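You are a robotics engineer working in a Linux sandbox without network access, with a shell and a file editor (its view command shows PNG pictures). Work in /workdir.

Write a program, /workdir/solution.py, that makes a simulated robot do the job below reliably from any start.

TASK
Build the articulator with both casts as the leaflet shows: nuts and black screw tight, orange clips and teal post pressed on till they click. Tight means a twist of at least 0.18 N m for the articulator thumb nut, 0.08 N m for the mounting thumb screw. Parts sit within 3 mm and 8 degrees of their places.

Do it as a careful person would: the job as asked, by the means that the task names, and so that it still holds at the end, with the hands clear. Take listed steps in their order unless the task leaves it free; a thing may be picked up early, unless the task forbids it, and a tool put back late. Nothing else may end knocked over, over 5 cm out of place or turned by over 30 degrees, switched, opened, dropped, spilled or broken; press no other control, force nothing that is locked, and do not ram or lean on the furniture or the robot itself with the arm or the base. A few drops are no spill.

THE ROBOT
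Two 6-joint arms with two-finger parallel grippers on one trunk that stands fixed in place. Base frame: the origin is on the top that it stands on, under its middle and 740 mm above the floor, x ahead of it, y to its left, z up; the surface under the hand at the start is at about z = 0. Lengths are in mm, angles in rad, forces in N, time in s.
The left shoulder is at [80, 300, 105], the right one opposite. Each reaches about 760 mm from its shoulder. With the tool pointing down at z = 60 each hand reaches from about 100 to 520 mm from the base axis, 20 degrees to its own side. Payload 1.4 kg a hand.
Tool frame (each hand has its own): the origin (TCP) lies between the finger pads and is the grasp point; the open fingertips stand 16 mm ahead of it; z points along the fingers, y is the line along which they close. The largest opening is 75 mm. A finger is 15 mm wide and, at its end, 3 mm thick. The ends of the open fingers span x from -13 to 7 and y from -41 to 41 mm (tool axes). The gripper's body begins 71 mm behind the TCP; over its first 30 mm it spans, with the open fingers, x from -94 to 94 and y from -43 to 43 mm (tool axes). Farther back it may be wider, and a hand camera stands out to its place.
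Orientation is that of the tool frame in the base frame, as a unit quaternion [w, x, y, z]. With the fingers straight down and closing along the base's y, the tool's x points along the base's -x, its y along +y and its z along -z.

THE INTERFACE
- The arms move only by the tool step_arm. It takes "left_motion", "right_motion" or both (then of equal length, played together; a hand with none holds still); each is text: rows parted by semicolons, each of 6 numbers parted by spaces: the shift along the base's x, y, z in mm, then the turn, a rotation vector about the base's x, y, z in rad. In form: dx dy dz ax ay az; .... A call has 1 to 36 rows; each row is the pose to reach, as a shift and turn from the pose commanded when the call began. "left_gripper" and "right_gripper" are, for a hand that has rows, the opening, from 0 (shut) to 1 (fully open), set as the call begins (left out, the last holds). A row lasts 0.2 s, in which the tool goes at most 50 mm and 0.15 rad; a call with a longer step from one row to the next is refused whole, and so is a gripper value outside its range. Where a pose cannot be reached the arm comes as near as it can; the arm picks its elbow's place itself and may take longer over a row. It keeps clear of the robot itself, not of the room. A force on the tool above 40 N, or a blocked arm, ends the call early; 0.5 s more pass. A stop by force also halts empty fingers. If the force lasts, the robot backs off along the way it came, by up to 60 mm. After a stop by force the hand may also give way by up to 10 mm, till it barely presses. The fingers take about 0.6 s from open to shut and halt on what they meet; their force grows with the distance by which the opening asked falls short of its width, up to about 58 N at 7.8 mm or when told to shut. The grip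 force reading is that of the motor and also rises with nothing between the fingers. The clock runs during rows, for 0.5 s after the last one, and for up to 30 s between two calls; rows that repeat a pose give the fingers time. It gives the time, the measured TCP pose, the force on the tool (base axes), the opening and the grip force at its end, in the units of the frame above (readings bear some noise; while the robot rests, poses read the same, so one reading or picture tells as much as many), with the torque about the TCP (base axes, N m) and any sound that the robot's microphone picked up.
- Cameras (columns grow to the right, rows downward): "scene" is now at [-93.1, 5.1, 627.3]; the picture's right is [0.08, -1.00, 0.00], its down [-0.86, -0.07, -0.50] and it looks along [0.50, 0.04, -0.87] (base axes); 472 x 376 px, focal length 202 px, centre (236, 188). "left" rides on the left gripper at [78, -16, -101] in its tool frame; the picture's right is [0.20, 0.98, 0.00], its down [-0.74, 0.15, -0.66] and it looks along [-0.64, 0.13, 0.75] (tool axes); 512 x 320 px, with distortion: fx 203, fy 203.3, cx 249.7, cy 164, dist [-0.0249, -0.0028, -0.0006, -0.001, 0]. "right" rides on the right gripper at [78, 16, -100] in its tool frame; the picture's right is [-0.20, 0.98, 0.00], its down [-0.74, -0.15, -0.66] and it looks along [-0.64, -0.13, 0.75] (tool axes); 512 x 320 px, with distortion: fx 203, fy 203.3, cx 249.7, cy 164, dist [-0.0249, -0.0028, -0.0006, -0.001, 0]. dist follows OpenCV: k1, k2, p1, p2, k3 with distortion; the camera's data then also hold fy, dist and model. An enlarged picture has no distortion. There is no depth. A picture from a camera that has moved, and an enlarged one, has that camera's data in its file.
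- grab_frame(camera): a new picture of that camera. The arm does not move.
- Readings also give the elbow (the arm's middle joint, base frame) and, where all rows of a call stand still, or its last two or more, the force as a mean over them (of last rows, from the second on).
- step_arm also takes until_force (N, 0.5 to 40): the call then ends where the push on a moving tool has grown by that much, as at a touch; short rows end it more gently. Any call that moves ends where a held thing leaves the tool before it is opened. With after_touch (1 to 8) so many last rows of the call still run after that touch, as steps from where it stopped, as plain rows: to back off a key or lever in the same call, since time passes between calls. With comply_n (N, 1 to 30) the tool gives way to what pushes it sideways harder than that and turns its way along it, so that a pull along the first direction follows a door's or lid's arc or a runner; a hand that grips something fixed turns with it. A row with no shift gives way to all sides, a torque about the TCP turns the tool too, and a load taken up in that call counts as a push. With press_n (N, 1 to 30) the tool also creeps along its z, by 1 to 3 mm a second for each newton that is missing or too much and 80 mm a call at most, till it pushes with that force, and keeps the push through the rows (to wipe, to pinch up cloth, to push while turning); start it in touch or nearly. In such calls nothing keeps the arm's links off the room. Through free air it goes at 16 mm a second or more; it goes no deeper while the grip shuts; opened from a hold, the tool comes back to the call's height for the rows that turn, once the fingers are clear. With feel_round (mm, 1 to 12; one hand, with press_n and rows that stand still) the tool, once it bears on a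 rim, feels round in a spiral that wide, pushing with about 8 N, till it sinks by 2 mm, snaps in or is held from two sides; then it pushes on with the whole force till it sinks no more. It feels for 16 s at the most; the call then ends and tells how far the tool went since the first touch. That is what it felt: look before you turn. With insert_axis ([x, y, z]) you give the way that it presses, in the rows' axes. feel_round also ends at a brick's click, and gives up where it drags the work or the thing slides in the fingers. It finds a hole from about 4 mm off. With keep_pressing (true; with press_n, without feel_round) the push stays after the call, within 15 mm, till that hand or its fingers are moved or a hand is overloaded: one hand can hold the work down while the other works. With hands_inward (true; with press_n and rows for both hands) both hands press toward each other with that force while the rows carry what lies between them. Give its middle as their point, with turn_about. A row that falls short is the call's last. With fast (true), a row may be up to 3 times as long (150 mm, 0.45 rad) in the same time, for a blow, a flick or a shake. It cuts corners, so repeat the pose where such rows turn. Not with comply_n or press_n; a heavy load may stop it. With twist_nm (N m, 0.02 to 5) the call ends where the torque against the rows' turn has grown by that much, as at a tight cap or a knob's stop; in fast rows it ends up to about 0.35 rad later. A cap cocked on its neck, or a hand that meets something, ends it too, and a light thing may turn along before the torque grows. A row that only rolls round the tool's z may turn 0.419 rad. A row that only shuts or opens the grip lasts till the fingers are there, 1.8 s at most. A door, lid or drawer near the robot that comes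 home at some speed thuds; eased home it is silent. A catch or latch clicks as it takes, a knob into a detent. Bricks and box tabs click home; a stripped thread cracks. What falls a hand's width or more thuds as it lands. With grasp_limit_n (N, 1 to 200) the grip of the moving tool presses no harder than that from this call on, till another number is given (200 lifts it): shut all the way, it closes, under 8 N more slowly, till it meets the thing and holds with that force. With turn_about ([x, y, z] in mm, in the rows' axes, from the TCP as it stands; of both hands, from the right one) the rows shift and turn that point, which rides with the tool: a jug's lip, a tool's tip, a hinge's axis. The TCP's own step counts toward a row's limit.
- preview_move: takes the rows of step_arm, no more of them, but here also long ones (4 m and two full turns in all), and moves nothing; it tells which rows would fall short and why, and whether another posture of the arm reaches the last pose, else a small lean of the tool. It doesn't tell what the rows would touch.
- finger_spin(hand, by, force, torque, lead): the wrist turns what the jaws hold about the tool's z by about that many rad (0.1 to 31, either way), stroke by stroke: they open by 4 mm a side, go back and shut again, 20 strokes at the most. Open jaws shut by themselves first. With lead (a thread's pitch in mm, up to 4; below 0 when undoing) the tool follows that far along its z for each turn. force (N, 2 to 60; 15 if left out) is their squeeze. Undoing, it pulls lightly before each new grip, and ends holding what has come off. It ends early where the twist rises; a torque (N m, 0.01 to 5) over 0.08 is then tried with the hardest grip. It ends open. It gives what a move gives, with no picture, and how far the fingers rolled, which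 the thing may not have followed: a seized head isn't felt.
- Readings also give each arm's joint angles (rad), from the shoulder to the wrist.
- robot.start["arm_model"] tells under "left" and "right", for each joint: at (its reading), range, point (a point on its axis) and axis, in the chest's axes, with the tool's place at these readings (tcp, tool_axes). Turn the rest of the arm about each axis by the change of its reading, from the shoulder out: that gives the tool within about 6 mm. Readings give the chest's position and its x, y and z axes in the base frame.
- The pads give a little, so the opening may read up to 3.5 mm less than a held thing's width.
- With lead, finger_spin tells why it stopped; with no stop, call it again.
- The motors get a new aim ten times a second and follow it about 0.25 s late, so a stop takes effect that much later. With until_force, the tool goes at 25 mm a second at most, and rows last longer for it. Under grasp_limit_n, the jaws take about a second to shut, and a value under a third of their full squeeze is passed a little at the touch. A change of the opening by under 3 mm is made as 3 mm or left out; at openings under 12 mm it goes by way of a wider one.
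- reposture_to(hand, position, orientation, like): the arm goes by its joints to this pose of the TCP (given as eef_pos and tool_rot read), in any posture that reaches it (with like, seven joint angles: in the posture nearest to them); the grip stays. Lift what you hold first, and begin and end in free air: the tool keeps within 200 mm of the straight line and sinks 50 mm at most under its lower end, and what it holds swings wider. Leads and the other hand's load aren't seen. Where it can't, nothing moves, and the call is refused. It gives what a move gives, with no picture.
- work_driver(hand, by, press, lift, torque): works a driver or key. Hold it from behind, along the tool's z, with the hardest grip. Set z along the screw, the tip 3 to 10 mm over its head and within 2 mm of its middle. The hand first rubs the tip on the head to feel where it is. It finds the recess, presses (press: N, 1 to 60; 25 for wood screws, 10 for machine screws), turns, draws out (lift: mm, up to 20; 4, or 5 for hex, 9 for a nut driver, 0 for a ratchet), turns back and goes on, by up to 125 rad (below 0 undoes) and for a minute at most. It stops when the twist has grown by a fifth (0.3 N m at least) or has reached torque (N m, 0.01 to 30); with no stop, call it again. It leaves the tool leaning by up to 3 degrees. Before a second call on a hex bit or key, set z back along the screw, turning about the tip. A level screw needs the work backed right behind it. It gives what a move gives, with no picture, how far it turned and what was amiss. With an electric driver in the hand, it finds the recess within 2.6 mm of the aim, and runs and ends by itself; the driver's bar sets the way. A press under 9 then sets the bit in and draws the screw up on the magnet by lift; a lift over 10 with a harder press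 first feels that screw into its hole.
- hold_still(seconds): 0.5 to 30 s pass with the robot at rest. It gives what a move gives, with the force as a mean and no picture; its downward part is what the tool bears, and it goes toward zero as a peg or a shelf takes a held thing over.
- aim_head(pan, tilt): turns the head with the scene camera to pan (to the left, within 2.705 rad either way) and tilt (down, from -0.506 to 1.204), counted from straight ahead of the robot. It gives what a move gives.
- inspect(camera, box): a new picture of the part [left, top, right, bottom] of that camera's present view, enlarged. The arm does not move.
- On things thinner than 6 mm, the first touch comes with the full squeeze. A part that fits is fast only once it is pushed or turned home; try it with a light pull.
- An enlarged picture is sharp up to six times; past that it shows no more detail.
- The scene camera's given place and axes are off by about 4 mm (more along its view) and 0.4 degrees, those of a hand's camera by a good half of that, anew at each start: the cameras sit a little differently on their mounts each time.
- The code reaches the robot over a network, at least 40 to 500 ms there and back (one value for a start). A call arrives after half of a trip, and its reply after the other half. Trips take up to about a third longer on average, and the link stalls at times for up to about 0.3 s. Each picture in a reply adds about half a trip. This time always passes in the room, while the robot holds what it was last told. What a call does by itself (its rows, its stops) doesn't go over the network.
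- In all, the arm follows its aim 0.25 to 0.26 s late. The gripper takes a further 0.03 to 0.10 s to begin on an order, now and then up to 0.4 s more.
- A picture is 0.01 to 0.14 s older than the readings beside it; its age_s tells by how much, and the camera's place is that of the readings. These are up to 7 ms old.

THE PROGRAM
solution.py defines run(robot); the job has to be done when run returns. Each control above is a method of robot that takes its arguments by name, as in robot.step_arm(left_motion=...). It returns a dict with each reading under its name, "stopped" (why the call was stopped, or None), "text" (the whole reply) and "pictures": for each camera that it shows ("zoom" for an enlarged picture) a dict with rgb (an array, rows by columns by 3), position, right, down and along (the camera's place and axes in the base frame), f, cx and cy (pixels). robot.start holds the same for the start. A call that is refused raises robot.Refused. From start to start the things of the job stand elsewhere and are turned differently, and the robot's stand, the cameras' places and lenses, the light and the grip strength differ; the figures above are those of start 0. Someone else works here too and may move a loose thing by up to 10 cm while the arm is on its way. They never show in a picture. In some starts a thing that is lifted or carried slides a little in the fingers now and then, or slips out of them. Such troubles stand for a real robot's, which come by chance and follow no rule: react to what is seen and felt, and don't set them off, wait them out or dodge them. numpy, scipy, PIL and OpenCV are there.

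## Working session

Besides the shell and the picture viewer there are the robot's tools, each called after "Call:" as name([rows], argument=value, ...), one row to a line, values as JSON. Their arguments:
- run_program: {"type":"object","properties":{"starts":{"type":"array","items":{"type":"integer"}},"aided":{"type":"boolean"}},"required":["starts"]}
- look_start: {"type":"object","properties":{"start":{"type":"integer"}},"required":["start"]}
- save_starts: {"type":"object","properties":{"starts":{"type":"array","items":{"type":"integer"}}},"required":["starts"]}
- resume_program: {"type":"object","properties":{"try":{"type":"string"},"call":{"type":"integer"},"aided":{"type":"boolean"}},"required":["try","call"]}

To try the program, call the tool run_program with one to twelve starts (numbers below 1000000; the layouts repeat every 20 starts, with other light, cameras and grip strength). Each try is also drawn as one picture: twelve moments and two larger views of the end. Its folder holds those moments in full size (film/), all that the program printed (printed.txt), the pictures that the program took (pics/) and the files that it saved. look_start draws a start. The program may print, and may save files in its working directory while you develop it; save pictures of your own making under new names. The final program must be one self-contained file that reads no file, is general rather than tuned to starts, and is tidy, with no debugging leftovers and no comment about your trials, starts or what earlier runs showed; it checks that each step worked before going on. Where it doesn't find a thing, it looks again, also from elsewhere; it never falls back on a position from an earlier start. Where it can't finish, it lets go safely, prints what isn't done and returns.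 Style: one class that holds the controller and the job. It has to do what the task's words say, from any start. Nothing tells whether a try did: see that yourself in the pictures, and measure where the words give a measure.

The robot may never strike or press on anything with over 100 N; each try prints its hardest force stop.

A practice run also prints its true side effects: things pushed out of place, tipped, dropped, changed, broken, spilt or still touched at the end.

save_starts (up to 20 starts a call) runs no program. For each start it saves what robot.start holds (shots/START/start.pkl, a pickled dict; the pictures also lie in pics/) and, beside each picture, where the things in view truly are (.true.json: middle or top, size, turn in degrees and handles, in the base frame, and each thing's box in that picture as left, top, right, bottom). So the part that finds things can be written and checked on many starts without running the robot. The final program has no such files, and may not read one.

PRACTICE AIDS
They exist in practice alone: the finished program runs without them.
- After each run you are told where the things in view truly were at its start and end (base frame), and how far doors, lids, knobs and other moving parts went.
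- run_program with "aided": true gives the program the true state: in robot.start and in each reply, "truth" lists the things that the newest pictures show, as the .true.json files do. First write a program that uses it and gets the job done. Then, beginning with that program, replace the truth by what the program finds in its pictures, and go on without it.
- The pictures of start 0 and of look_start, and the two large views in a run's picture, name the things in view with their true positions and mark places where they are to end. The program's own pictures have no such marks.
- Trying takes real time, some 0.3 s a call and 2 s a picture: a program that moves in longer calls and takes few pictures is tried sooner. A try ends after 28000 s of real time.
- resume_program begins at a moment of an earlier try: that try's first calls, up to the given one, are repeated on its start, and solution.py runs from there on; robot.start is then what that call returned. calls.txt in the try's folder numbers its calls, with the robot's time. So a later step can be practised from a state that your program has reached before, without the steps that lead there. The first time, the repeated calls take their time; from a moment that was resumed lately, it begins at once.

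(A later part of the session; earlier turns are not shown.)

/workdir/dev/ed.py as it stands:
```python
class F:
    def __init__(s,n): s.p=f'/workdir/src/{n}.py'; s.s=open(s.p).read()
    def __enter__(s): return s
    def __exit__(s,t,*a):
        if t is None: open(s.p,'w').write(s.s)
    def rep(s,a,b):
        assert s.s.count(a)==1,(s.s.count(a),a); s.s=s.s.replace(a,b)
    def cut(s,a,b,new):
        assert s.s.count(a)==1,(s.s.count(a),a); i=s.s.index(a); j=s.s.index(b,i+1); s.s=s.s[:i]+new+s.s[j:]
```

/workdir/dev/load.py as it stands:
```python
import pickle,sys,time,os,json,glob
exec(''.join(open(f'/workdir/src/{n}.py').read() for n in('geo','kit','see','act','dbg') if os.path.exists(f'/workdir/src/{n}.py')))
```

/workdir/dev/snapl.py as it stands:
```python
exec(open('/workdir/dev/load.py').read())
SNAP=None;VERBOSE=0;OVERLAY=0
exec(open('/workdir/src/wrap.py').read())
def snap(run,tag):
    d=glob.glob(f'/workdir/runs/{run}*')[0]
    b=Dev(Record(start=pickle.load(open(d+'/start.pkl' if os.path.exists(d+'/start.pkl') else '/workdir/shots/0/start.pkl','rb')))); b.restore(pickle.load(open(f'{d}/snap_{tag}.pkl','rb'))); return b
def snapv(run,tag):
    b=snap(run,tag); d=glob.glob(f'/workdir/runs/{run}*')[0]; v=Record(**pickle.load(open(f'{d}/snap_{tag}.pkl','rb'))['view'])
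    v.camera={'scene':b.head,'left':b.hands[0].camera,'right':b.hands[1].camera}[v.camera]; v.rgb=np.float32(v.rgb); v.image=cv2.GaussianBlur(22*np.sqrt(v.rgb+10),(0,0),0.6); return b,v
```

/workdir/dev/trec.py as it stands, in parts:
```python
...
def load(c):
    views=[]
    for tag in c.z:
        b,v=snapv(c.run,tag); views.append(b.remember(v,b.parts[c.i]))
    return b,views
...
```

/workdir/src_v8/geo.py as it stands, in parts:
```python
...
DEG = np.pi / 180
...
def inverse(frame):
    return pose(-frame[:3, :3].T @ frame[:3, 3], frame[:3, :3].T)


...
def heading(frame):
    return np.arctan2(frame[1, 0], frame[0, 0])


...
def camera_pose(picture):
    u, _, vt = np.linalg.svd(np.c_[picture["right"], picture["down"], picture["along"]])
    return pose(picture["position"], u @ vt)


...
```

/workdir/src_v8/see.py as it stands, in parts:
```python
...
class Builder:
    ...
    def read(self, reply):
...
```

```bash
cd /workdir && cat > dev/arr.py <<'E'
import sys; sys.argv=sys.argv[:4]
exec(open('/workdir/dev/snapl.py').read())
b=snap('044_start43',15); h=b.hands[0]
d=glob.glob(f'/workdir/runs/{sys.argv[1]}*')[0]
fs=sorted(glob.glob(d+'/pics/*_left.json'),key=lambda f:int(f.split('/')[-1].split('_')[0]))
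for f in fs:
    k=int(f.split('/')[-1].split('_')[0])
    if int(sys.argv[2])<=k<=int(sys.argv[3]):
        T=camera_pose(json.load(open(f)))@inverse(h.camera.anchor)
        print(k,T[:3,3].round(1),'yaw',round(heading(T)/DEG),'zaxis',(T[:2,2]/DEG).round(1))
E
python3 dev/arr.py 043_start43 375 700 | awk '{printf "%s%s", $0, (NR%2?"  |  ":"\n")}' | sed 's/  */ /g'
```

```text
378 [314.6 18.7 120.3] yaw -106 zaxis [ 2.4 -1.2] | 385 [317.4 17.5 120.1] yaw -107 zaxis [ 2.5 -1.8]
391 [318.2 17.7 117.7] yaw -106 zaxis [ 2.6 -1.1] | 399 [315.4 19.2 121.2] yaw -106 zaxis [ 2.4 -1.3]
405 [317.9 16.6 118.4] yaw -107 zaxis [ 2.1 -1.2] | 412 [317.8 17.7 116.7] yaw -107 zaxis [ 2.2 -1.9]
418 [316.3 20.6 115. ] yaw -107 zaxis [ 2.5 -1.7] | 424 [315.4 20.6 117.5] yaw -106 zaxis [ 2.2 -1.1]
430 [317.9 20.2 115.1] yaw -106 zaxis [ 2.6 -1.6] | 436 [314.8 20.4 115.6] yaw -107 zaxis [ 2.4 -1.2]
440 [315. 20.5 115.3] yaw -108 zaxis [ 2.8 -0.7] | 444 [315.4 20.3 115.6] yaw -111 zaxis [ 3.2 -0.8]
448 [315.4 19.6 115.4] yaw -115 zaxis [ 3.2 -0.6] | 452 [315.3 19.3 115.2] yaw -118 zaxis [ 3.3 -0.6]
456 [315.1 19.1 115.1] yaw -122 zaxis [ 3.4 -0.7] | 460 [314.9 19. 115. ] yaw -125 zaxis [ 3.6 -0.7]
464 [315.1 18.3 115.1] yaw -129 zaxis [ 3.6 -0.5] | 468 [315.2 18.1 114.9] yaw -133 zaxis [ 3.6 -0.6]
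472 [315.2 17.9 114.7] yaw -137 zaxis [ 3.6 -0.5] | 476 [314.1 17.9 120.5] yaw -107 zaxis [ 2.5 -1.5]
483 [319. 18.1 115.7] yaw -107 zaxis [ 2.9 -1.4] | 488 [314.4 18.4 115.5] yaw -107 zaxis [ 2.2 -1.4]
492 [314.2 18.3 115.5] yaw -107 zaxis [ 2.7 -1.3] | 496 [314.1 18.2 115.3] yaw -111 zaxis [ 2.8 -1.1]
500 [313.8 17.7 115.3] yaw -114 zaxis [ 3.1 -1.2] | 504 [313.9 17.4 114.9] yaw -119 zaxis [ 3.1 -1.1]
508 [313.7 17.1 114.9] yaw -122 zaxis [ 3. -1.] | 512 [313.3 16.9 114.9] yaw -126 zaxis [ 3.1 -1. ]
516 [313.2 16.5 114.7] yaw -129 zaxis [ 3. -1.] | 520 [313.3 16.6 114.8] yaw -133 zaxis [ 3. -1.]
524 [313. 16. 114.6] yaw -136 zaxis [ 2.9 -1. ] | 528 [314.3 18.7 120.6] yaw -106 zaxis [ 2.4 -1.2]
536 [313.5 17.4 119.7] yaw -107 zaxis [ 2.4 -1.3] | 542 [314.7 17.8 119.7] yaw -107 zaxis [ 2.8 -1.4]
547 [314. 17.4 119.6] yaw -107 zaxis [ 2.7 -1.4] | 551 [313.4 16.9 119.4] yaw -108 zaxis [ 2.9 -1.4]
555 [313.3 16.6 119.4] yaw -111 zaxis [ 3.3 -1.6] | 559 [313.1 16.4 119.3] yaw -115 zaxis [ 3.1 -1.4]
563 [312.8 16.1 118.9] yaw -119 zaxis [ 3.2 -1.4] | 567 [312.6 16.1 119. ] yaw -122 zaxis [ 3.2 -1.3]
572 [312.3 15.6 118.9] yaw -126 zaxis [ 3.1 -1.3] | 576 [312.2 15.6 118.6] yaw -130 zaxis [ 3.1 -1.2]
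580 [312. 15.4 118.6] yaw -133 zaxis [ 3.1 -1.2] | 584 [311.8 15.2 118.6] yaw -136 zaxis [ 3.1 -1.2]
588 [312.8 18.7 118.3] yaw -107 zaxis [ 1.8 -1. ] | 593 [312.4 21.8 147.2] yaw -106 zaxis [ 2.2 -1.4]
596 [316.4 15.8 126.5] yaw -106 zaxis [ 2.9 -1.9] | 602 [320.7 15.7 116.1] yaw -107 zaxis [ 2.1 -1.9]
607 [314.3 17.7 116.5] yaw -106 zaxis [ 2.6 -2. ] | 612 [313.7 17.5 116.6] yaw -108 zaxis [ 2.9 -1.8]
616 [313.5 17.3 116.2] yaw -111 zaxis [ 3. -1.6] | 620 [313.5 16.9 116.2] yaw -115 zaxis [ 3. -1.6]
624 [313.3 16.7 116. ] yaw -119 zaxis [ 3.1 -1.4] | 628 [313.2 16.4 115.7] yaw -122 zaxis [ 3.1 -1.4]
632 [312.9 16.2 115.5] yaw -126 zaxis [ 3. -1.3] | 636 [312.6 16. 115.4] yaw -130 zaxis [ 2.9 -1.2]
640 [312.5 15.9 115.5] yaw -133 zaxis [ 3. -1.2] | 644 [312.1 15.8 115.4] yaw -136 zaxis [ 3. -1.2]
648 [313.6 18.8 120.1] yaw -107 zaxis [ 2.5 -1.5] | 654 [318.1 20. 115.2] yaw -107 zaxis [ 2.3 -1.7]
659 [315.1 20.7 115.8] yaw -106 zaxis [ 2.5 -1.1] | 664 [315.3 20.4 115.8] yaw -107 zaxis [ 3.2 -0.6]
668 [315.2 20.2 115.7] yaw -111 zaxis [ 3.4 -0.5] | 672 [315.4 19.8 115.4] yaw -114 zaxis [ 3.6 -0.5]
676 [315.1 19.4 115.2] yaw -118 zaxis [ 3.6 -0.3] | 680 [315.3 19.1 115.4] yaw -121 zaxis [ 3.7 -0.3]
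684 [315.2 18.7 115.4] yaw -124 zaxis [ 3.7 -0.2] | 688 [315.3 18.6 115.1] yaw -127 zaxis [ 3.7 -0.2]
693 [312.7 19.6 120.6] yaw -107 zaxis [ 2.7 -1.3] | 695 [312.7 19.6 120.6] yaw -107 zaxis [ 2.7 -1.3]
```

```bash
cd /workdir && python3 dev/arr.py 043_start43 885 1072 | awk '{printf "%s%s", $0, (NR%3?"  |  ":"\n")}' | sed 's/  */ /g; s/zaxis//g'; echo; echo; python3 dev/arr.py 044_start43 655 795 | awk '{printf "%s%s", $0, (NR%3?"  |  ":"\n")}' | sed 's/  */ /g; s/zaxis//g'
```

```text
894 [253.7 404.9 68.3] yaw -176  [6.4 4.9] | 897 [239.3 393. 33.5] yaw -176  [5.6 4.1] | 901 [233.3 388. 33.3] yaw -176  [6.3 4. ]
905 [238.2 138.4 156.5] yaw -176  [ 6.5 -1.8] | 908 [237.4 74.8 147.4] yaw -175  [ 8.6 -1.3] | 911 [237.9 74.2 146. ] yaw -175  [ 8.6 -0.9]
914 [238.8 73.7 145.5] yaw -175  [ 8.4 -0.7] | 917 [239.5 72.2 135.7] yaw -175  [ 8.7 -0.6] | 920 [238.7 71.8 120.9] yaw -175  [8.2 0.1]
924 [239.9 70.3 123.5] yaw -175  [8.5 0.3] | 929 [249.2 190.3 61.3] yaw -174  [23.4 -1.6] | 932 [233.6 200.8 32.4] yaw -175  [22.7 0.4]
936 [228.3 203.4 31.8] yaw -175  [23. 0.3] | 940 [271.6 77.1 173.2] yaw -173  [23.7 -0.6] | 943 [305.1 45.9 152.9] yaw -173  [22.8 -0.1]
946 [305.7 49.2 149.4] yaw -173  [22.7 -0.1] | 949 [306.5 50.7 149.9] yaw -173  [22.5 -0.3] | 952 [306.9 51.2 149.7] yaw -173  [22.1 -0.3]
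955 [307.3 51.8 149.3] yaw -173  [22.2 -0.3] | 959 [307.4 53.3 139.2] yaw -174  [22.2 0.2] | 968 [308.1 51.9 138.5] yaw -174  [22.6 1.6]
972 [253.5 251.3 56.4] yaw -175  [11.9 3.3] | 975 [235.9 258.2 27.3] yaw -176  [12.6 2. ] | 979 [228.6 259.4 27.6] yaw -176  [13. 1.8]
983 [274.2 128.9 170.5] yaw -174  [12.8 -0.3] | 987 [308.5 90.6 148.9] yaw -174  [12.9 0.1] | 990 [309.3 91.4 147.1] yaw -174  [12.5 0.1]
993 [309.2 92.5 146.2] yaw -174  [12.3 0.4] | 996 [308.6 93.3 146. ] yaw -173  [11.1 0.3] | 999 [309.3 93.7 144.6] yaw -174  [11.7 0.6]
1003 [310.3 93. 139.7] yaw -173  [12.2 0.3] | 1006 [309.1 95.7 134.4] yaw -174  [12.4 0.8] | 1015 [309.7 94.4 133.5] yaw -174  [12.5 1.8]
1019 [194. 226.6 64.5] yaw -175  [13.4 0.6] | 1022 [180.4 224.8 39.6] yaw -176  [12.7 0.6] | 1026 [175.9 224.2 37.7] yaw -175  [13.1 0.3]
1030 [220.5 98.2 173.9] yaw 127  [ 7.7 -8.4] | 1033 [270.3 67.6 155.2] yaw 125  [ 7.6 -9.5] | 1036 [272.2 71. 153.2] yaw 125  [ 7.9 -9.5]
1039 [272.5 73.2 153.2] yaw 125  [ 8.1 -9.7] | 1042 [273.5 74.2 152.9] yaw 125  [ 8. -9.7] | 1045 [273.6 74.4 153.3] yaw 125  [ 8. -9.6]
1050 [273.1 74.7 141. ] yaw 125  [ 7.7 -9. ] | 1059 [273.4 74.5 140.9] yaw 125  [ 7.1 -7.1] | 1064 [221.1 438.4 140.4] yaw -130  [17.1 20.4]
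1067 [196.7 462.1 128. ] yaw -131  [19.4 23.3] | 1071 [195.8 448.5 175.1] yaw -132  [19.4 24.2] | 

664 [233.5 390.3 72.1] yaw -176  [6.4 3.8] | 667 [232.9 390.9 37.9] yaw -176  [6.1 4.2] | 671 [232.9 389.7 35. ] yaw -176  [5.9 3.7]
675 [237.9 75. 141.4] yaw -176  [ 7.4 -0.2] | 678 [239.1 74.3 146.4] yaw -175  [ 7.7 -1. ] | 682 [238.9 74.2 134.1] yaw -175  [ 8.1 -1. ]
685 [238.3 73.3 122. ] yaw -175  [ 8.2 -1. ] | 689 [238.7 73.4 122.3] yaw -175  [ 8.2 -1. ] | 693 [230.1 200.2 65.9] yaw -174  [23.6 0. ]
696 [227.6 201.2 36.2] yaw -175  [22.5 0.4] | 700 [226. 202.6 32.5] yaw -175  [22.3 0.3] | 704 [304.6 57.1 148.6] yaw -174  [21.8 -0.3]
707 [303.8 54.6 150. ] yaw -174  [22.4 -0.7] | 710 [304.2 54.7 140.2] yaw -173  [22.6 -0.6] | 720 [304.6 55. 139.2] yaw -173  [22.8 -0.2]
724 [229.1 258.4 61.2] yaw -175  [12.9 1.8] | 727 [231.3 259.2 32.9] yaw -176  [13.2 1.8] | 732 [229. 258.4 30.5] yaw -176  [12.7 1.5]
736 [307. 98.4 147.6] yaw -175  [12.5 0.2] | 739 [308.9 96.6 148.4] yaw -174  [12.9 0.3] | 742 [308.4 96.2 138. ] yaw -174  [13.4 -0.1]
751 [308.5 96.4 137.1] yaw -174  [13.8 0.2] | 755 [175.2 221.7 77.5] yaw -175  [13.4 0.3] | 758 [176.1 223.7 40.6] yaw -176  [13.1 0.3]
762 [174.4 223. 38.3] yaw -176  [12.6 0.6] | 766 [272. 80. 149.9] yaw 141  [ 9.4 -6.9] | 769 [272.5 78.4 153. ] yaw 140  [ 9.6 -7.5]
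772 [271.9 77.4 142.1] yaw 140  [ 9.9 -7.7] | 782 [272.1 77.3 141.4] yaw 141  [10.1 -7.7] | 786 [179.2 461. 148. ] yaw -131  [16.3 21.7]
789 [178.9 463.6 116.6] yaw -130  [16.1 21.6] | 793 [180.2 463. 113.4] yaw -129  [16. 21.5] | 
```

```bash
cd /workdir && python3 - <<'E'
import sys; sys.path.insert(0,'dev')
from ed import F
with F('act') as f:
    f.rep('''        """Takes the arm through postures, one a row or more if need be. Tells whether nothing stopped it."""''',
          '''        """Takes the arm through postures, one a row or more if need be. Tells whether nothing stopped it.
        Rows count from the commanded pose, which a stop resets to the measured one."""''')
E
python3 dev/make.py --final && diff dev/final_v8.py solution.py; cp solution.py dev/final_v9.py; rm -rf src_v9; cp -r src src_v9
```

```text
1260c1260,1261
<         """Takes the arm through postures, one a row or more if need be. Tells whether nothing stopped it."""
---
>         """Takes the arm through postures, one a row or more if need be. Tells whether nothing stopped it.
>         Rows count from the commanded pose, which a stop resets to the measured one."""
1279c1280
<             hand.aim = hand.joints + hand.lag if stopped else aim
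---
>             hand.aim = hand.joints if stopped else aim
```

Call:
run_program(starts=[50,51,52,53,54,55,56,57,58,59,60,61])

```text
start 50: the program ran to its end; ended at 2146 s after 978 calls; force stops 0; side effects: none; picture: runs/047_start50/film.png
truly, at the start (base frame, mm): column sleeve middle [286.0, 215.0, 39.0], turned -90.0 degrees; column sleeve middle [286.0, 265.0, 39.0], turned -90.0 degrees; hinge bridge middle [233.0, 315.0, 26.0], turned 0.0 degrees; pin table middle [266.0, -395.0, 14.0], turned -90.0 degrees; lower mounting plate middle [186.0, -220.0, 16.0], turned -90.0 degrees; lower study cast middle [184.0, -310.0, 22.0], turned -90.0 degrees; upper study cast middle [270.0, -315.0, 25.0], turned -90.0 degrees; upper mounting plate middle [274.0, -225.0, 14.0], turned -90.0 degrees; upper arm middle [236.0, 385.0, 23.0], turned -90.0 degrees; incisal pin middle [191.0, 460.0, 56.0], turned -90.0 degrees; articulator thumb nut middle [344.0, -240.0, 16.0], turned -90.0 degrees; hinge clip middle [231.0, 210.0, 15.0], turned -90.0 degrees; articulator thumb nut middle [344.0, -305.0, 16.0], turned -90.0 degrees; hinge clip middle [231.0, 262.0, 15.0], turned -90.0 degrees; jaw leaflet middle [551.0, 255.0, 133.0], turned -90.0 degrees; articulator leaflet middle [569.0, -247.0, 133.0], turned -91.0 degrees
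truly, at the end (base frame, mm): column sleeve middle [310.0, 25.0, 53.0], turned -122.0 degrees; column sleeve middle [310.0, 145.0, 53.0], turned -123.0 degrees; hinge bridge middle [309.0, 85.0, 102.0], turned -90.0 degrees; pin table middle [174.0, 86.0, 28.0], turned -15.0 degrees; lower mounting plate middle [236.0, 86.0, 30.0], turned -90.0 degrees; lower study cast middle [233.0, 86.0, 46.0], turned -90.0 degrees; wax bite middle [233.0, 86.0, 61.0], turned -92.0 degrees; upper study cast middle [233.0, 87.0, 78.0], turned -92.0 degrees; upper mounting plate middle [238.0, 86.0, 96.0], turned -93.0 degrees; upper arm middle [237.0, 85.0, 110.0], turned -91.0 degrees; incisal pin middle [174.0, 86.0, 83.0], turned 150.0 degrees; articulator thumb nut middle [310.0, 145.0, 103.0], turned -68.0 degrees; hinge clip middle [310.0, 105.0, 120.0], turned -90.0 degrees; articulator thumb nut middle [310.0, 25.0, 103.0], turned -71.0 degrees; hinge clip middle [309.0, 65.0, 120.0], turned -90.0 degrees; mounting thumb screw middle [236.0, 85.0, 112.0], turned -151.0 degrees
The articulator is built.

start 51: the program ran to its end; ended at 1811 s after 1017 calls; force stops 0; side effects: none; picture: runs/047_start51/film.png
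truly, at the start (base frame, mm): column sleeve middle [286.0, 215.0, 39.0], turned -90.0 degrees; column sleeve middle [286.0, 265.0, 39.0], turned -90.0 degrees; hinge bridge middle [233.0, 315.0, 26.0], turned 0.0 degrees; pin table middle [266.0, -395.0, 14.0], turned -90.0 degrees; lower mounting plate middle [186.0, -220.0, 16.0], turned -90.0 degrees; lower study cast middle [184.0, -310.0, 22.0], turned -90.0 degrees; upper study cast middle [270.0, -315.0, 25.0], turned -90.0 degrees; upper mounting plate middle [274.0, -225.0, 14.0], turned -90.0 degrees; upper arm middle [236.0, 385.0, 23.0], turned -90.0 degrees; incisal pin middle [191.0, 460.0, 56.0], turned -90.0 degrees; articulator thumb nut middle [344.0, -240.0, 16.0], turned -90.0 degrees; hinge clip middle [231.0, 210.0, 15.0], turned -90.0 degrees; articulator thumb nut middle [344.0, -305.0, 16.0], turned -90.0 degrees; hinge clip middle [231.0, 262.0, 15.0], turned -90.0 degrees; jaw leaflet middle [551.0, 255.0, 133.0], turned -90.0 degrees; articulator leaflet middle [543.0, -193.0, 133.0], turned -92.0 degrees
truly, at the end (base frame, mm): column sleeve middle [310.0, 25.0, 53.0], turned -126.0 degrees; column sleeve middle [310.0, 145.0, 53.0], turned -108.0 degrees; hinge bridge middle [310.0, 85.0, 102.0], turned -90.0 degrees; pin table middle [174.0, 86.0, 28.0], turned -15.0 degrees; lower mounting plate middle [236.0, 85.0, 30.0], turned -91.0 degrees; lower study cast middle [232.0, 86.0, 46.0], turned -91.0 degrees; wax bite middle [232.0, 86.0, 61.0], turned -92.0 degrees; upper study cast middle [233.0, 86.0, 78.0], turned -93.0 degrees; upper mounting plate middle [237.0, 86.0, 96.0], turned -94.0 degrees; upper arm middle [238.0, 85.0, 110.0], turned -90.0 degrees; incisal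 pin middle [174.0, 85.0, 83.0], turned 148.0 degrees; articulator thumb nut middle [310.0, 145.0, 103.0], turned -44.0 degrees; hinge clip middle [310.0, 65.0, 120.0], turned -89.0 degrees; articulator thumb nut middle [310.0, 25.0, 103.0], turned -73.0 degrees; hinge clip middle [310.0, 105.0, 120.0], turned -89.0 degrees; mounting thumb screw middle [236.0, 85.0, 112.0], turned -137.0 degrees
The articulator is built.

start 52: the program ran to its end; ended at 1740 s after 943 calls; force stops 0; side effects: none; picture: runs/047_start52/film.png
truly, at the start (base frame, mm): column sleeve middle [286.0, 215.0, 39.0], turned -90.0 degrees; column sleeve middle [286.0, 265.0, 39.0], turned -90.0 degrees; hinge bridge middle [233.0, 315.0, 26.0], turned 0.0 degrees; pin table middle [266.0, -395.0, 14.0], turned -90.0 degrees; lower mounting plate middle [186.0, -220.0, 16.0], turned -90.0 degrees; lower study cast middle [184.0, -310.0, 22.0], turned -90.0 degrees; upper study cast middle [270.0, -315.0, 25.0], turned -90.0 degrees; upper mounting plate middle [274.0, -225.0, 14.0], turned -90.0 degrees; upper arm middle [236.0, 385.0, 23.0], turned -90.0 degrees; incisal pin middle [191.0, 460.0, 56.0], turned -90.0 degrees; articulator thumb nut middle [344.0, -240.0, 16.0], turned -90.0 degrees; hinge clip middle [231.0, 210.0, 15.0], turned -90.0 degrees; articulator thumb nut middle [344.0, -305.0, 16.0], turned -90.0 degrees; hinge clip middle [231.0, 262.0, 15.0], turned -90.0 degrees; rest post middle [176.0, 230.0, 22.0], turned -90.0 degrees; articulator leaflet middle [539.0, -244.0, 133.0], turned -82.0 degrees
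truly, at the end (base frame, mm): column sleeve middle [311.0, 25.0, 53.0], turned -123.0 degrees; column sleeve middle [311.0, 145.0, 53.0], turned -125.0 degrees; hinge bridge middle [310.0, 85.0, 102.0], turned -90.0 degrees; pin table middle [174.0, 86.0, 28.0], turned -60.0 degrees; lower mounting plate middle [237.0, 86.0, 30.0], turned -90.0 degrees; lower study cast middle [233.0, 86.0, 46.0], turned -91.0 degrees; wax bite middle [233.0, 87.0, 61.0], turned -92.0 degrees; upper study cast middle [233.0, 87.0, 78.0], turned -93.0 degrees; upper mounting plate middle [238.0, 87.0, 96.0], turned -93.0 degrees; upper arm middle [238.0, 85.0, 110.0], turned -90.0 degrees; incisal pin middle [174.0, 85.0, 83.0], turned 148.0 degrees; articulator thumb nut middle [311.0, 145.0, 103.0], turned -64.0 degrees; hinge clip middle [310.0, 65.0, 120.0], turned -90.0 degrees; articulator thumb nut middle [310.0, 25.0, 103.0], turned -68.0 degrees; hinge clip middle [310.0, 105.0, 120.0], turned -89.0 degrees; mounting thumb screw middle [236.0, 85.0, 112.0], turned 178.0 degrees
The articulator is built.

start 53: the program ran to its end; ended at 1851 s after 940 calls; force stops 0; side effects: none; picture: runs/047_start53/film.png
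truly, at the start (base frame, mm): column sleeve middle [286.0, 215.0, 39.0], turned -90.0 degrees; column sleeve middle [286.0, 265.0, 39.0], turned -90.0 degrees; hinge bridge middle [233.0, 315.0, 26.0], turned 0.0 degrees; pin table middle [266.0, -395.0, 14.0], turned -90.0 degrees; lower mounting plate middle [186.0, -220.0, 16.0], turned -90.0 degrees; lower study cast middle [184.0, -310.0, 22.0], turned -90.0 degrees; upper study cast middle [270.0, -315.0, 25.0], turned -90.0 degrees; upper mounting plate middle [274.0, -225.0, 14.0], turned -90.0 degrees; upper arm middle [236.0, 385.0, 23.0], turned -90.0 degrees; incisal pin middle [191.0, 460.0, 56.0], turned -90.0 degrees; articulator thumb nut middle [344.0, -240.0, 16.0], turned -90.0 degrees; hinge clip middle [231.0, 210.0, 15.0], turned -90.0 degrees; articulator thumb nut middle [344.0, -305.0, 16.0], turned -90.0 degrees; hinge clip middle [231.0, 262.0, 15.0], turned -90.0 degrees; rest post middle [176.0, 230.0, 22.0], turned -90.0 degrees; jaw leaflet middle [551.0, 255.0, 133.0], turned -90.0 degrees
truly, at the end (base frame, mm): column sleeve middle [310.0, 25.0, 53.0], turned -122.0 degrees; column sleeve middle [310.0, 145.0, 53.0], turned -120.0 degrees; hinge bridge middle [310.0, 85.0, 102.0], turned -90.0 degrees; pin table middle [174.0, 85.0, 28.0], turned -61.0 degrees; lower mounting plate middle [236.0, 86.0, 30.0], turned -90.0 degrees; lower study cast middle [232.0, 86.0, 46.0], turned -91.0 degrees; wax bite middle [232.0, 86.0, 61.0], turned -92.0 degrees; upper study cast middle [233.0, 87.0, 78.0], turned -92.0 degrees; upper mounting plate middle [237.0, 86.0, 96.0], turned -93.0 degrees; upper arm middle [237.0, 85.0, 110.0], turned -90.0 degrees; incisal pin middle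 [173.0, 86.0, 83.0], turned 134.0 degrees; articulator thumb nut middle [310.0, 145.0, 103.0], turned -65.0 degrees; hinge clip middle [309.0, 65.0, 120.0], turned -89.0 degrees; articulator thumb nut middle [310.0, 25.0, 103.0], turned -67.0 degrees; hinge clip middle [310.0, 105.0, 120.0], turned -88.0 degrees; mounting thumb screw middle [236.0, 85.0, 112.0], turned -135.0 degrees
The articulator is built.

start 54: the program ran to its end; ended at 2840 s after 1210 calls; force stops 0; side effects: none; picture: runs/047_start54/film.png
truly, at the start (base frame, mm): column sleeve middle [286.0, 215.0, 39.0], turned -90.0 degrees; column sleeve middle [286.0, 265.0, 39.0], turned -90.0 degrees; hinge bridge middle [233.0, 315.0, 26.0], turned 0.0 degrees; pin table middle [266.0, -395.0, 14.0], turned -90.0 degrees; lower mounting plate middle [186.0, -220.0, 16.0], turned -90.0 degrees; lower study cast middle [184.0, -310.0, 22.0], turned -90.0 degrees; upper study cast middle [270.0, -315.0, 25.0], turned -90.0 degrees; upper mounting plate middle [274.0, -225.0, 14.0], turned -90.0 degrees; upper arm middle [236.0, 385.0, 23.0], turned -90.0 degrees; incisal pin middle [191.0, 460.0, 56.0], turned -90.0 degrees; articulator thumb nut middle [344.0, -240.0, 16.0], turned -90.0 degrees; hinge clip middle [231.0, 210.0, 15.0], turned -90.0 degrees; articulator thumb nut middle [344.0, -305.0, 16.0], turned -90.0 degrees; hinge clip middle [231.0, 262.0, 15.0], turned -90.0 degrees; rest post middle [176.0, 230.0, 22.0], turned -90.0 degrees; jaw leaflet middle [551.0, 255.0, 133.0], turned -90.0 degrees
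truly, at the end (base frame, mm): column sleeve middle [311.0, 25.0, 53.0], turned -117.0 degrees; column sleeve middle [311.0, 145.0, 53.0], turned -121.0 degrees; hinge bridge middle [310.0, 85.0, 102.0], turned -90.0 degrees; pin table middle [175.0, 86.0, 28.0], turned 74.0 degrees; lower mounting plate middle [237.0, 86.0, 30.0], turned -91.0 degrees; lower study cast middle [233.0, 86.0, 46.0], turned -91.0 degrees; wax bite middle [233.0, 87.0, 61.0], turned -92.0 degrees; upper study cast middle [233.0, 87.0, 78.0], turned -93.0 degrees; upper mounting plate middle [238.0, 87.0, 96.0], turned -94.0 degrees; upper arm middle [238.0, 84.0, 110.0], turned -90.0 degrees; incisal pin middle [175.0, 85.0, 83.0], turned 164.0 degrees; articulator thumb nut middle [311.0, 145.0, 103.0], turned -69.0 degrees; hinge clip middle [310.0, 105.0, 120.0], turned -90.0 degrees; articulator thumb nut middle [310.0, 25.0, 103.0], turned -46.0 degrees; hinge clip middle [310.0, 65.0, 120.0], turned -89.0 degrees; mounting thumb screw middle [237.0, 84.0, 112.0], turned -122.0 degrees
Trying again: the thumb nut (4) slipped from the fingers.
Trying again: the upper plate (11) slipped from the fingers.
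The articulator is built.

start 55: the program ran to its end; ended at 1840 s after 965 calls; force stops 0; side effects: none; picture: runs/047_start55/film.png
truly, at the start (base frame, mm): column sleeve middle [286.0, 215.0, 39.0], turned -90.0 degrees; column sleeve middle [286.0, 265.0, 39.0], turned -90.0 degrees; hinge bridge middle [233.0, 315.0, 26.0], turned 0.0 degrees; pin table middle [266.0, -395.0, 14.0], turned -90.0 degrees; lower mounting plate middle [186.0, -220.0, 16.0], turned -90.0 degrees; lower study cast middle [184.0, -310.0, 22.0], turned -90.0 degrees; upper study cast middle [270.0, -315.0, 25.0], turned -90.0 degrees; upper mounting plate middle [274.0, -225.0, 14.0], turned -90.0 degrees; upper arm middle [236.0, 385.0, 23.0], turned -90.0 degrees; incisal pin middle [191.0, 460.0, 56.0], turned -90.0 degrees; articulator thumb nut middle [344.0, -240.0, 16.0], turned -90.0 degrees; hinge clip middle [231.0, 210.0, 15.0], turned -90.0 degrees; articulator thumb nut middle [344.0, -305.0, 16.0], turned -90.0 degrees; hinge clip middle [231.0, 262.0, 15.0], turned -90.0 degrees; rest post middle [176.0, 230.0, 22.0], turned -90.0 degrees; jaw leaflet middle [551.0, 255.0, 133.0], turned -90.0 degrees
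truly, at the end (base frame, mm): column sleeve middle [309.0, 24.0, 53.0], turned -122.0 degrees; column sleeve middle [310.0, 145.0, 53.0], turned -108.0 degrees; hinge bridge middle [310.0, 84.0, 102.0], turned -91.0 degrees; pin table middle [174.0, 86.0, 28.0], turned -61.0 degrees; lower mounting plate middle [236.0, 86.0, 30.0], turned -91.0 degrees; lower study cast middle [232.0, 86.0, 46.0], turned -91.0 degrees; wax bite middle [232.0, 86.0, 61.0], turned -93.0 degrees; upper study cast middle [233.0, 87.0, 78.0], turned -93.0 degrees; upper mounting plate middle [237.0, 87.0, 96.0], turned -95.0 degrees; upper arm middle [238.0, 85.0, 110.0], turned -91.0 degrees; incisal pin middle [174.0, 85.0, 83.0], turned 165.0 degrees; articulator thumb nut middle [309.0, 25.0, 103.0], turned -55.0 degrees; hinge clip middle [310.0, 64.0, 120.0], turned -90.0 degrees; articulator thumb nut middle [310.0, 145.0, 103.0], turned -39.0 degrees; hinge clip middle [310.0, 104.0, 120.0], turned -90.0 degrees; mounting thumb screw middle [236.0, 85.0, 112.0], turned -136.0 degrees
Trying again: the upper cast (10) slipped from the fingers.
The articulator is built.

start 56: the program ran to its end; ended at 1975 s after 949 calls; force stops 0; side effects: none; picture: runs/047_start56/film.png
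truly, at the start (base frame, mm): column sleeve middle [286.0, 215.0, 39.0], turned -90.0 degrees; column sleeve middle [286.0, 265.0, 39.0], turned -90.0 degrees; hinge bridge middle [233.0, 315.0, 26.0], turned 0.0 degrees; pin table middle [266.0, -395.0, 14.0], turned -90.0 degrees; lower mounting plate middle [186.0, -220.0, 16.0], turned -90.0 degrees; lower study cast middle [184.0, -310.0, 22.0], turned -90.0 degrees; upper study cast middle [270.0, -315.0, 25.0], turned -90.0 degrees; upper mounting plate middle [274.0, -225.0, 14.0], turned -90.0 degrees; upper arm middle [236.0, 385.0, 23.0], turned -90.0 degrees; incisal pin middle [191.0, 460.0, 56.0], turned -90.0 degrees; articulator thumb nut middle [344.0, -240.0, 16.0], turned -90.0 degrees; hinge clip middle [231.0, 210.0, 15.0], turned -90.0 degrees; articulator thumb nut middle [344.0, -305.0, 16.0], turned -90.0 degrees; hinge clip middle [231.0, 262.0, 15.0], turned -90.0 degrees; rest post middle [176.0, 230.0, 22.0], turned -90.0 degrees; articulator leaflet middle [543.0, -234.0, 133.0], turned -94.0 degrees
truly, at the end (base frame, mm): column sleeve middle [310.0, 25.0, 53.0], turned -121.0 degrees; column sleeve middle [311.0, 145.0, 53.0], turned -120.0 degrees; hinge bridge middle [310.0, 85.0, 102.0], turned -90.0 degrees; pin table middle [174.0, 85.0, 28.0], turned 75.0 degrees; lower mounting plate middle [236.0, 86.0, 30.0], turned -90.0 degrees; lower study cast middle [233.0, 86.0, 46.0], turned -91.0 degrees; wax bite middle [233.0, 86.0, 61.0], turned -92.0 degrees; upper study cast middle [233.0, 87.0, 78.0], turned -93.0 degrees; upper mounting plate middle [237.0, 87.0, 96.0], turned -95.0 degrees; upper arm middle [238.0, 85.0, 110.0], turned -90.0 degrees; incisal pin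 middle [174.0, 86.0, 83.0], turned 165.0 degrees; articulator thumb nut middle [310.0, 145.0, 103.0], turned -67.0 degrees; hinge clip middle [310.0, 105.0, 120.0], turned -90.0 degrees; articulator thumb nut middle [310.0, 25.0, 103.0], turned -59.0 degrees; hinge clip middle [310.0, 65.0, 120.0], turned -90.0 degrees; mounting thumb screw middle [236.0, 85.0, 112.0], turned -120.0 degrees
The articulator is built.

start 57: the program ran to its end; ended at 2317 s after 1021 calls; force stops 0; side effects: none; picture: runs/047_start57/film.png
truly, at the start (base frame, mm): column sleeve middle [286.0, 215.0, 39.0], turned -90.0 degrees; column sleeve middle [286.0, 265.0, 39.0], turned -90.0 degrees; hinge bridge middle [233.0, 315.0, 26.0], turned 0.0 degrees; pin table middle [266.0, -395.0, 14.0], turned -90.0 degrees; lower mounting plate middle [186.0, -220.0, 16.0], turned -90.0 degrees; lower study cast middle [184.0, -310.0, 22.0], turned -90.0 degrees; upper study cast middle [270.0, -315.0, 25.0], turned -90.0 degrees; upper mounting plate middle [274.0, -225.0, 14.0], turned -90.0 degrees; upper arm middle [236.0, 385.0, 23.0], turned -90.0 degrees; incisal pin middle [191.0, 460.0, 56.0], turned -90.0 degrees; articulator thumb nut middle [344.0, -240.0, 16.0], turned -90.0 degrees; hinge clip middle [231.0, 210.0, 15.0], turned -90.0 degrees; articulator thumb nut middle [344.0, -305.0, 16.0], turned -90.0 degrees; hinge clip middle [231.0, 262.0, 15.0], turned -90.0 degrees; rest post middle [176.0, 230.0, 22.0], turned -90.0 degrees; articulator leaflet middle [516.0, -268.0, 133.0], turned -94.0 degrees
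truly, at the end (base frame, mm): column sleeve middle [311.0, 25.0, 53.0], turned -124.0 degrees; column sleeve middle [311.0, 146.0, 53.0], turned -134.0 degrees; hinge bridge middle [311.0, 85.0, 102.0], turned -90.0 degrees; pin table middle [174.0, 86.0, 28.0], turned 73.0 degrees; lower mounting plate middle [237.0, 86.0, 30.0], turned -90.0 degrees; lower study cast middle [233.0, 85.0, 46.0], turned -90.0 degrees; wax bite middle [233.0, 86.0, 61.0], turned -91.0 degrees; upper study cast middle [233.0, 86.0, 78.0], turned -91.0 degrees; upper mounting plate middle [238.0, 86.0, 96.0], turned -91.0 degrees; upper arm middle [239.0, 86.0, 110.0], turned -90.0 degrees; incisal pin middle [175.0, 86.0, 83.0], turned 135.0 degrees; articulator thumb nut middle [310.0, 26.0, 103.0], turned -108.0 degrees; hinge clip middle [311.0, 65.0, 120.0], turned -89.0 degrees; articulator thumb nut middle [310.0, 146.0, 103.0], turned -41.0 degrees; hinge clip middle [311.0, 105.0, 120.0], turned -90.0 degrees; mounting thumb screw middle [237.0, 86.0, 112.0], turned -166.0 degrees
The articulator is built.

start 58: the program ran to its end; ended at 1720 s after 938 calls; force stops 0; side effects: none; picture: runs/047_start58/film.png
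truly, at the start (base frame, mm): column sleeve middle [286.0, 215.0, 39.0], turned -90.0 degrees; column sleeve middle [286.0, 265.0, 39.0], turned -90.0 degrees; hinge bridge middle [233.0, 315.0, 26.0], turned 0.0 degrees; pin table middle [266.0, -395.0, 14.0], turned -90.0 degrees; lower mounting plate middle [186.0, -220.0, 16.0], turned -90.0 degrees; lower study cast middle [184.0, -310.0, 22.0], turned -90.0 degrees; upper study cast middle [270.0, -315.0, 25.0], turned -90.0 degrees; upper mounting plate middle [274.0, -225.0, 14.0], turned -90.0 degrees; upper arm middle [236.0, 385.0, 23.0], turned -90.0 degrees; incisal pin middle [191.0, 460.0, 56.0], turned -90.0 degrees; articulator thumb nut middle [344.0, -240.0, 16.0], turned -90.0 degrees; hinge clip middle [231.0, 210.0, 15.0], turned -90.0 degrees; articulator thumb nut middle [344.0, -305.0, 16.0], turned -90.0 degrees; hinge clip middle [231.0, 262.0, 15.0], turned -90.0 degrees; rest post middle [176.0, 230.0, 22.0], turned -90.0 degrees; articulator leaflet middle [514.0, -208.0, 133.0], turned -90.0 degrees
truly, at the end (base frame, mm): column sleeve middle [310.0, 25.0, 53.0], turned -121.0 degrees; column sleeve middle [310.0, 145.0, 53.0], turned -107.0 degrees; hinge bridge middle [310.0, 85.0, 102.0], turned -90.0 degrees; pin table middle [174.0, 86.0, 28.0], turned -60.0 degrees; lower mounting plate middle [236.0, 86.0, 30.0], turned -90.0 degrees; lower study cast middle [232.0, 86.0, 46.0], turned -91.0 degrees; wax bite middle [232.0, 86.0, 61.0], turned -93.0 degrees; upper study cast middle [233.0, 87.0, 78.0], turned -93.0 degrees; upper mounting plate middle [237.0, 87.0, 96.0], turned -95.0 degrees; upper arm middle [238.0, 85.0, 110.0], turned -90.0 degrees; incisal pin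 middle [174.0, 86.0, 83.0], turned 149.0 degrees; articulator thumb nut middle [310.0, 25.0, 103.0], turned -56.0 degrees; hinge clip middle [310.0, 65.0, 120.0], turned -90.0 degrees; articulator thumb nut middle [310.0, 145.0, 103.0], turned -42.0 degrees; hinge clip middle [310.0, 105.0, 120.0], turned -89.0 degrees; mounting thumb screw middle [236.0, 85.0, 112.0], turned -120.0 degrees
The articulator is built.

start 59: the program ran to its end; ended at 1735 s after 952 calls; force stops 0; side effects: none; picture: runs/047_start59/film.png
truly, at the start (base frame, mm): column sleeve middle [286.0, 215.0, 39.0], turned -90.0 degrees; column sleeve middle [286.0, 265.0, 39.0], turned -90.0 degrees; hinge bridge middle [233.0, 315.0, 26.0], turned 0.0 degrees; pin table middle [266.0, -395.0, 14.0], turned -90.0 degrees; lower mounting plate middle [186.0, -220.0, 16.0], turned -90.0 degrees; lower study cast middle [184.0, -310.0, 22.0], turned -90.0 degrees; upper study cast middle [270.0, -315.0, 25.0], turned -90.0 degrees; upper mounting plate middle [274.0, -225.0, 14.0], turned -90.0 degrees; upper arm middle [236.0, 385.0, 23.0], turned -90.0 degrees; incisal pin middle [191.0, 460.0, 56.0], turned -90.0 degrees; articulator thumb nut middle [344.0, -240.0, 16.0], turned -90.0 degrees; hinge clip middle [231.0, 210.0, 15.0], turned -90.0 degrees; articulator thumb nut middle [344.0, -305.0, 16.0], turned -90.0 degrees; hinge clip middle [231.0, 262.0, 15.0], turned -90.0 degrees; rest post middle [176.0, 230.0, 22.0], turned -90.0 degrees; jaw leaflet middle [551.0, 255.0, 133.0], turned -90.0 degrees
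truly, at the end (base frame, mm): column sleeve middle [311.0, 25.0, 53.0], turned -122.0 degrees; column sleeve middle [311.0, 145.0, 53.0], turned -121.0 degrees; hinge bridge middle [310.0, 86.0, 102.0], turned -90.0 degrees; pin table middle [174.0, 86.0, 28.0], turned -15.0 degrees; lower mounting plate middle [236.0, 85.0, 30.0], turned -90.0 degrees; lower study cast middle [233.0, 86.0, 46.0], turned -90.0 degrees; wax bite middle [233.0, 86.0, 61.0], turned -92.0 degrees; upper study cast middle [234.0, 86.0, 78.0], turned -92.0 degrees; upper mounting plate middle [238.0, 86.0, 96.0], turned -92.0 degrees; upper arm middle [238.0, 86.0, 110.0], turned -90.0 degrees; incisal pin middle [174.0, 86.0, 83.0], turned 136.0 degrees; articulator thumb nut middle [310.0, 145.0, 103.0], turned -62.0 degrees; hinge clip middle [310.0, 66.0, 120.0], turned -90.0 degrees; articulator thumb nut middle [310.0, 25.0, 103.0], turned -42.0 degrees; hinge clip middle [310.0, 106.0, 120.0], turned -89.0 degrees; mounting thumb screw middle [237.0, 86.0, 112.0], turned -122.0 degrees
The articulator is built.

start 60: the program ran to its end; ended at 2205 s after 967 calls; force stops 0; side effects: none; picture: runs/047_start60/film.png
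truly, at the start (base frame, mm): column sleeve middle [286.0, 215.0, 39.0], turned -90.0 degrees; column sleeve middle [286.0, 265.0, 39.0], turned -90.0 degrees; hinge bridge middle [233.0, 315.0, 26.0], turned 0.0 degrees; pin table middle [266.0, -395.0, 14.0], turned -90.0 degrees; lower mounting plate middle [186.0, -220.0, 16.0], turned -90.0 degrees; lower study cast middle [184.0, -310.0, 22.0], turned -90.0 degrees; upper study cast middle [270.0, -315.0, 25.0], turned -90.0 degrees; upper mounting plate middle [274.0, -225.0, 14.0], turned -90.0 degrees; upper arm middle [236.0, 385.0, 23.0], turned -90.0 degrees; incisal pin middle [191.0, 460.0, 56.0], turned -90.0 degrees; articulator thumb nut middle [344.0, -240.0, 16.0], turned -90.0 degrees; hinge clip middle [231.0, 210.0, 15.0], turned -90.0 degrees; articulator thumb nut middle [344.0, -305.0, 16.0], turned -90.0 degrees; hinge clip middle [231.0, 262.0, 15.0], turned -90.0 degrees; rest post middle [176.0, 230.0, 22.0], turned -90.0 degrees; articulator leaflet middle [519.0, -239.0, 133.0], turned -93.0 degrees
truly, at the end (base frame, mm): column sleeve middle [310.0, 25.0, 53.0], turned -123.0 degrees; column sleeve middle [311.0, 145.0, 53.0], turned -123.0 degrees; hinge bridge middle [310.0, 85.0, 102.0], turned -90.0 degrees; pin table middle [174.0, 86.0, 28.0], turned 89.0 degrees; lower mounting plate middle [236.0, 86.0, 30.0], turned -90.0 degrees; lower study cast middle [233.0, 86.0, 46.0], turned -91.0 degrees; wax bite middle [232.0, 87.0, 61.0], turned -92.0 degrees; upper study cast middle [233.0, 87.0, 78.0], turned -92.0 degrees; upper mounting plate middle [237.0, 87.0, 96.0], turned -92.0 degrees; upper arm middle [238.0, 86.0, 110.0], turned -90.0 degrees; incisal pin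 middle [174.0, 86.0, 83.0], turned 135.0 degrees; articulator thumb nut middle [310.0, 145.0, 103.0], turned -68.0 degrees; hinge clip middle [310.0, 105.0, 120.0], turned -89.0 degrees; articulator thumb nut middle [310.0, 25.0, 103.0], turned -58.0 degrees; hinge clip middle [310.0, 65.0, 120.0], turned -89.0 degrees; mounting thumb screw middle [236.0, 86.0, 112.0], turned 180.0 degrees
Trying again: the upper plate (11) slipped from the fingers.
The articulator is built.

start 61: the program ran to its end; ended at 1870 s after 977 calls; force stops 0; side effects: none; picture: runs/047_start61/film.png
truly, at the start (base frame, mm): column sleeve middle [286.0, 215.0, 39.0], turned -90.0 degrees; column sleeve middle [286.0, 265.0, 39.0], turned -90.0 degrees; hinge bridge middle [233.0, 315.0, 26.0], turned 0.0 degrees; pin table middle [266.0, -395.0, 14.0], turned -90.0 degrees; lower mounting plate middle [186.0, -220.0, 16.0], turned -90.0 degrees; lower study cast middle [184.0, -310.0, 22.0], turned -90.0 degrees; upper study cast middle [270.0, -315.0, 25.0], turned -90.0 degrees; upper mounting plate middle [274.0, -225.0, 14.0], turned -90.0 degrees; upper arm middle [236.0, 385.0, 23.0], turned -90.0 degrees; incisal pin middle [191.0, 460.0, 56.0], turned -90.0 degrees; articulator thumb nut middle [344.0, -240.0, 16.0], turned -90.0 degrees; hinge clip middle [231.0, 210.0, 15.0], turned -90.0 degrees; articulator thumb nut middle [344.0, -305.0, 16.0], turned -90.0 degrees; hinge clip middle [231.0, 262.0, 15.0], turned -90.0 degrees; jaw leaflet middle [551.0, 255.0, 133.0], turned -90.0 degrees; articulator leaflet middle [546.0, -225.0, 133.0], turned -82.0 degrees
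truly, at the end (base frame, mm): column sleeve middle [310.0, 25.0, 53.0], turned -120.0 degrees; column sleeve middle [311.0, 145.0, 53.0], turned -107.0 degrees; hinge bridge middle [310.0, 85.0, 102.0], turned -90.0 degrees; pin table middle [174.0, 86.0, 28.0], turned -60.0 degrees; lower mounting plate middle [237.0, 85.0, 30.0], turned -90.0 degrees; lower study cast middle [233.0, 86.0, 46.0], turned -90.0 degrees; wax bite middle [233.0, 86.0, 61.0], turned -91.0 degrees; upper study cast middle [233.0, 86.0, 78.0], turned -91.0 degrees; upper mounting plate middle [238.0, 86.0, 96.0], turned -91.0 degrees; upper arm middle [238.0, 85.0, 110.0], turned -90.0 degrees; incisal pin middle [174.0, 86.0, 83.0], turned 150.0 degrees; articulator thumb nut middle [310.0, 25.0, 103.0], turned -75.0 degrees; hinge clip middle [310.0, 105.0, 120.0], turned -90.0 degrees; articulator thumb nut middle [310.0, 145.0, 103.0], turned -43.0 degrees; hinge clip middle [310.0, 65.0, 120.0], turned -89.0 degrees; mounting thumb screw middle [236.0, 86.0, 112.0], turned -136.0 degrees
The articulator is built.
```

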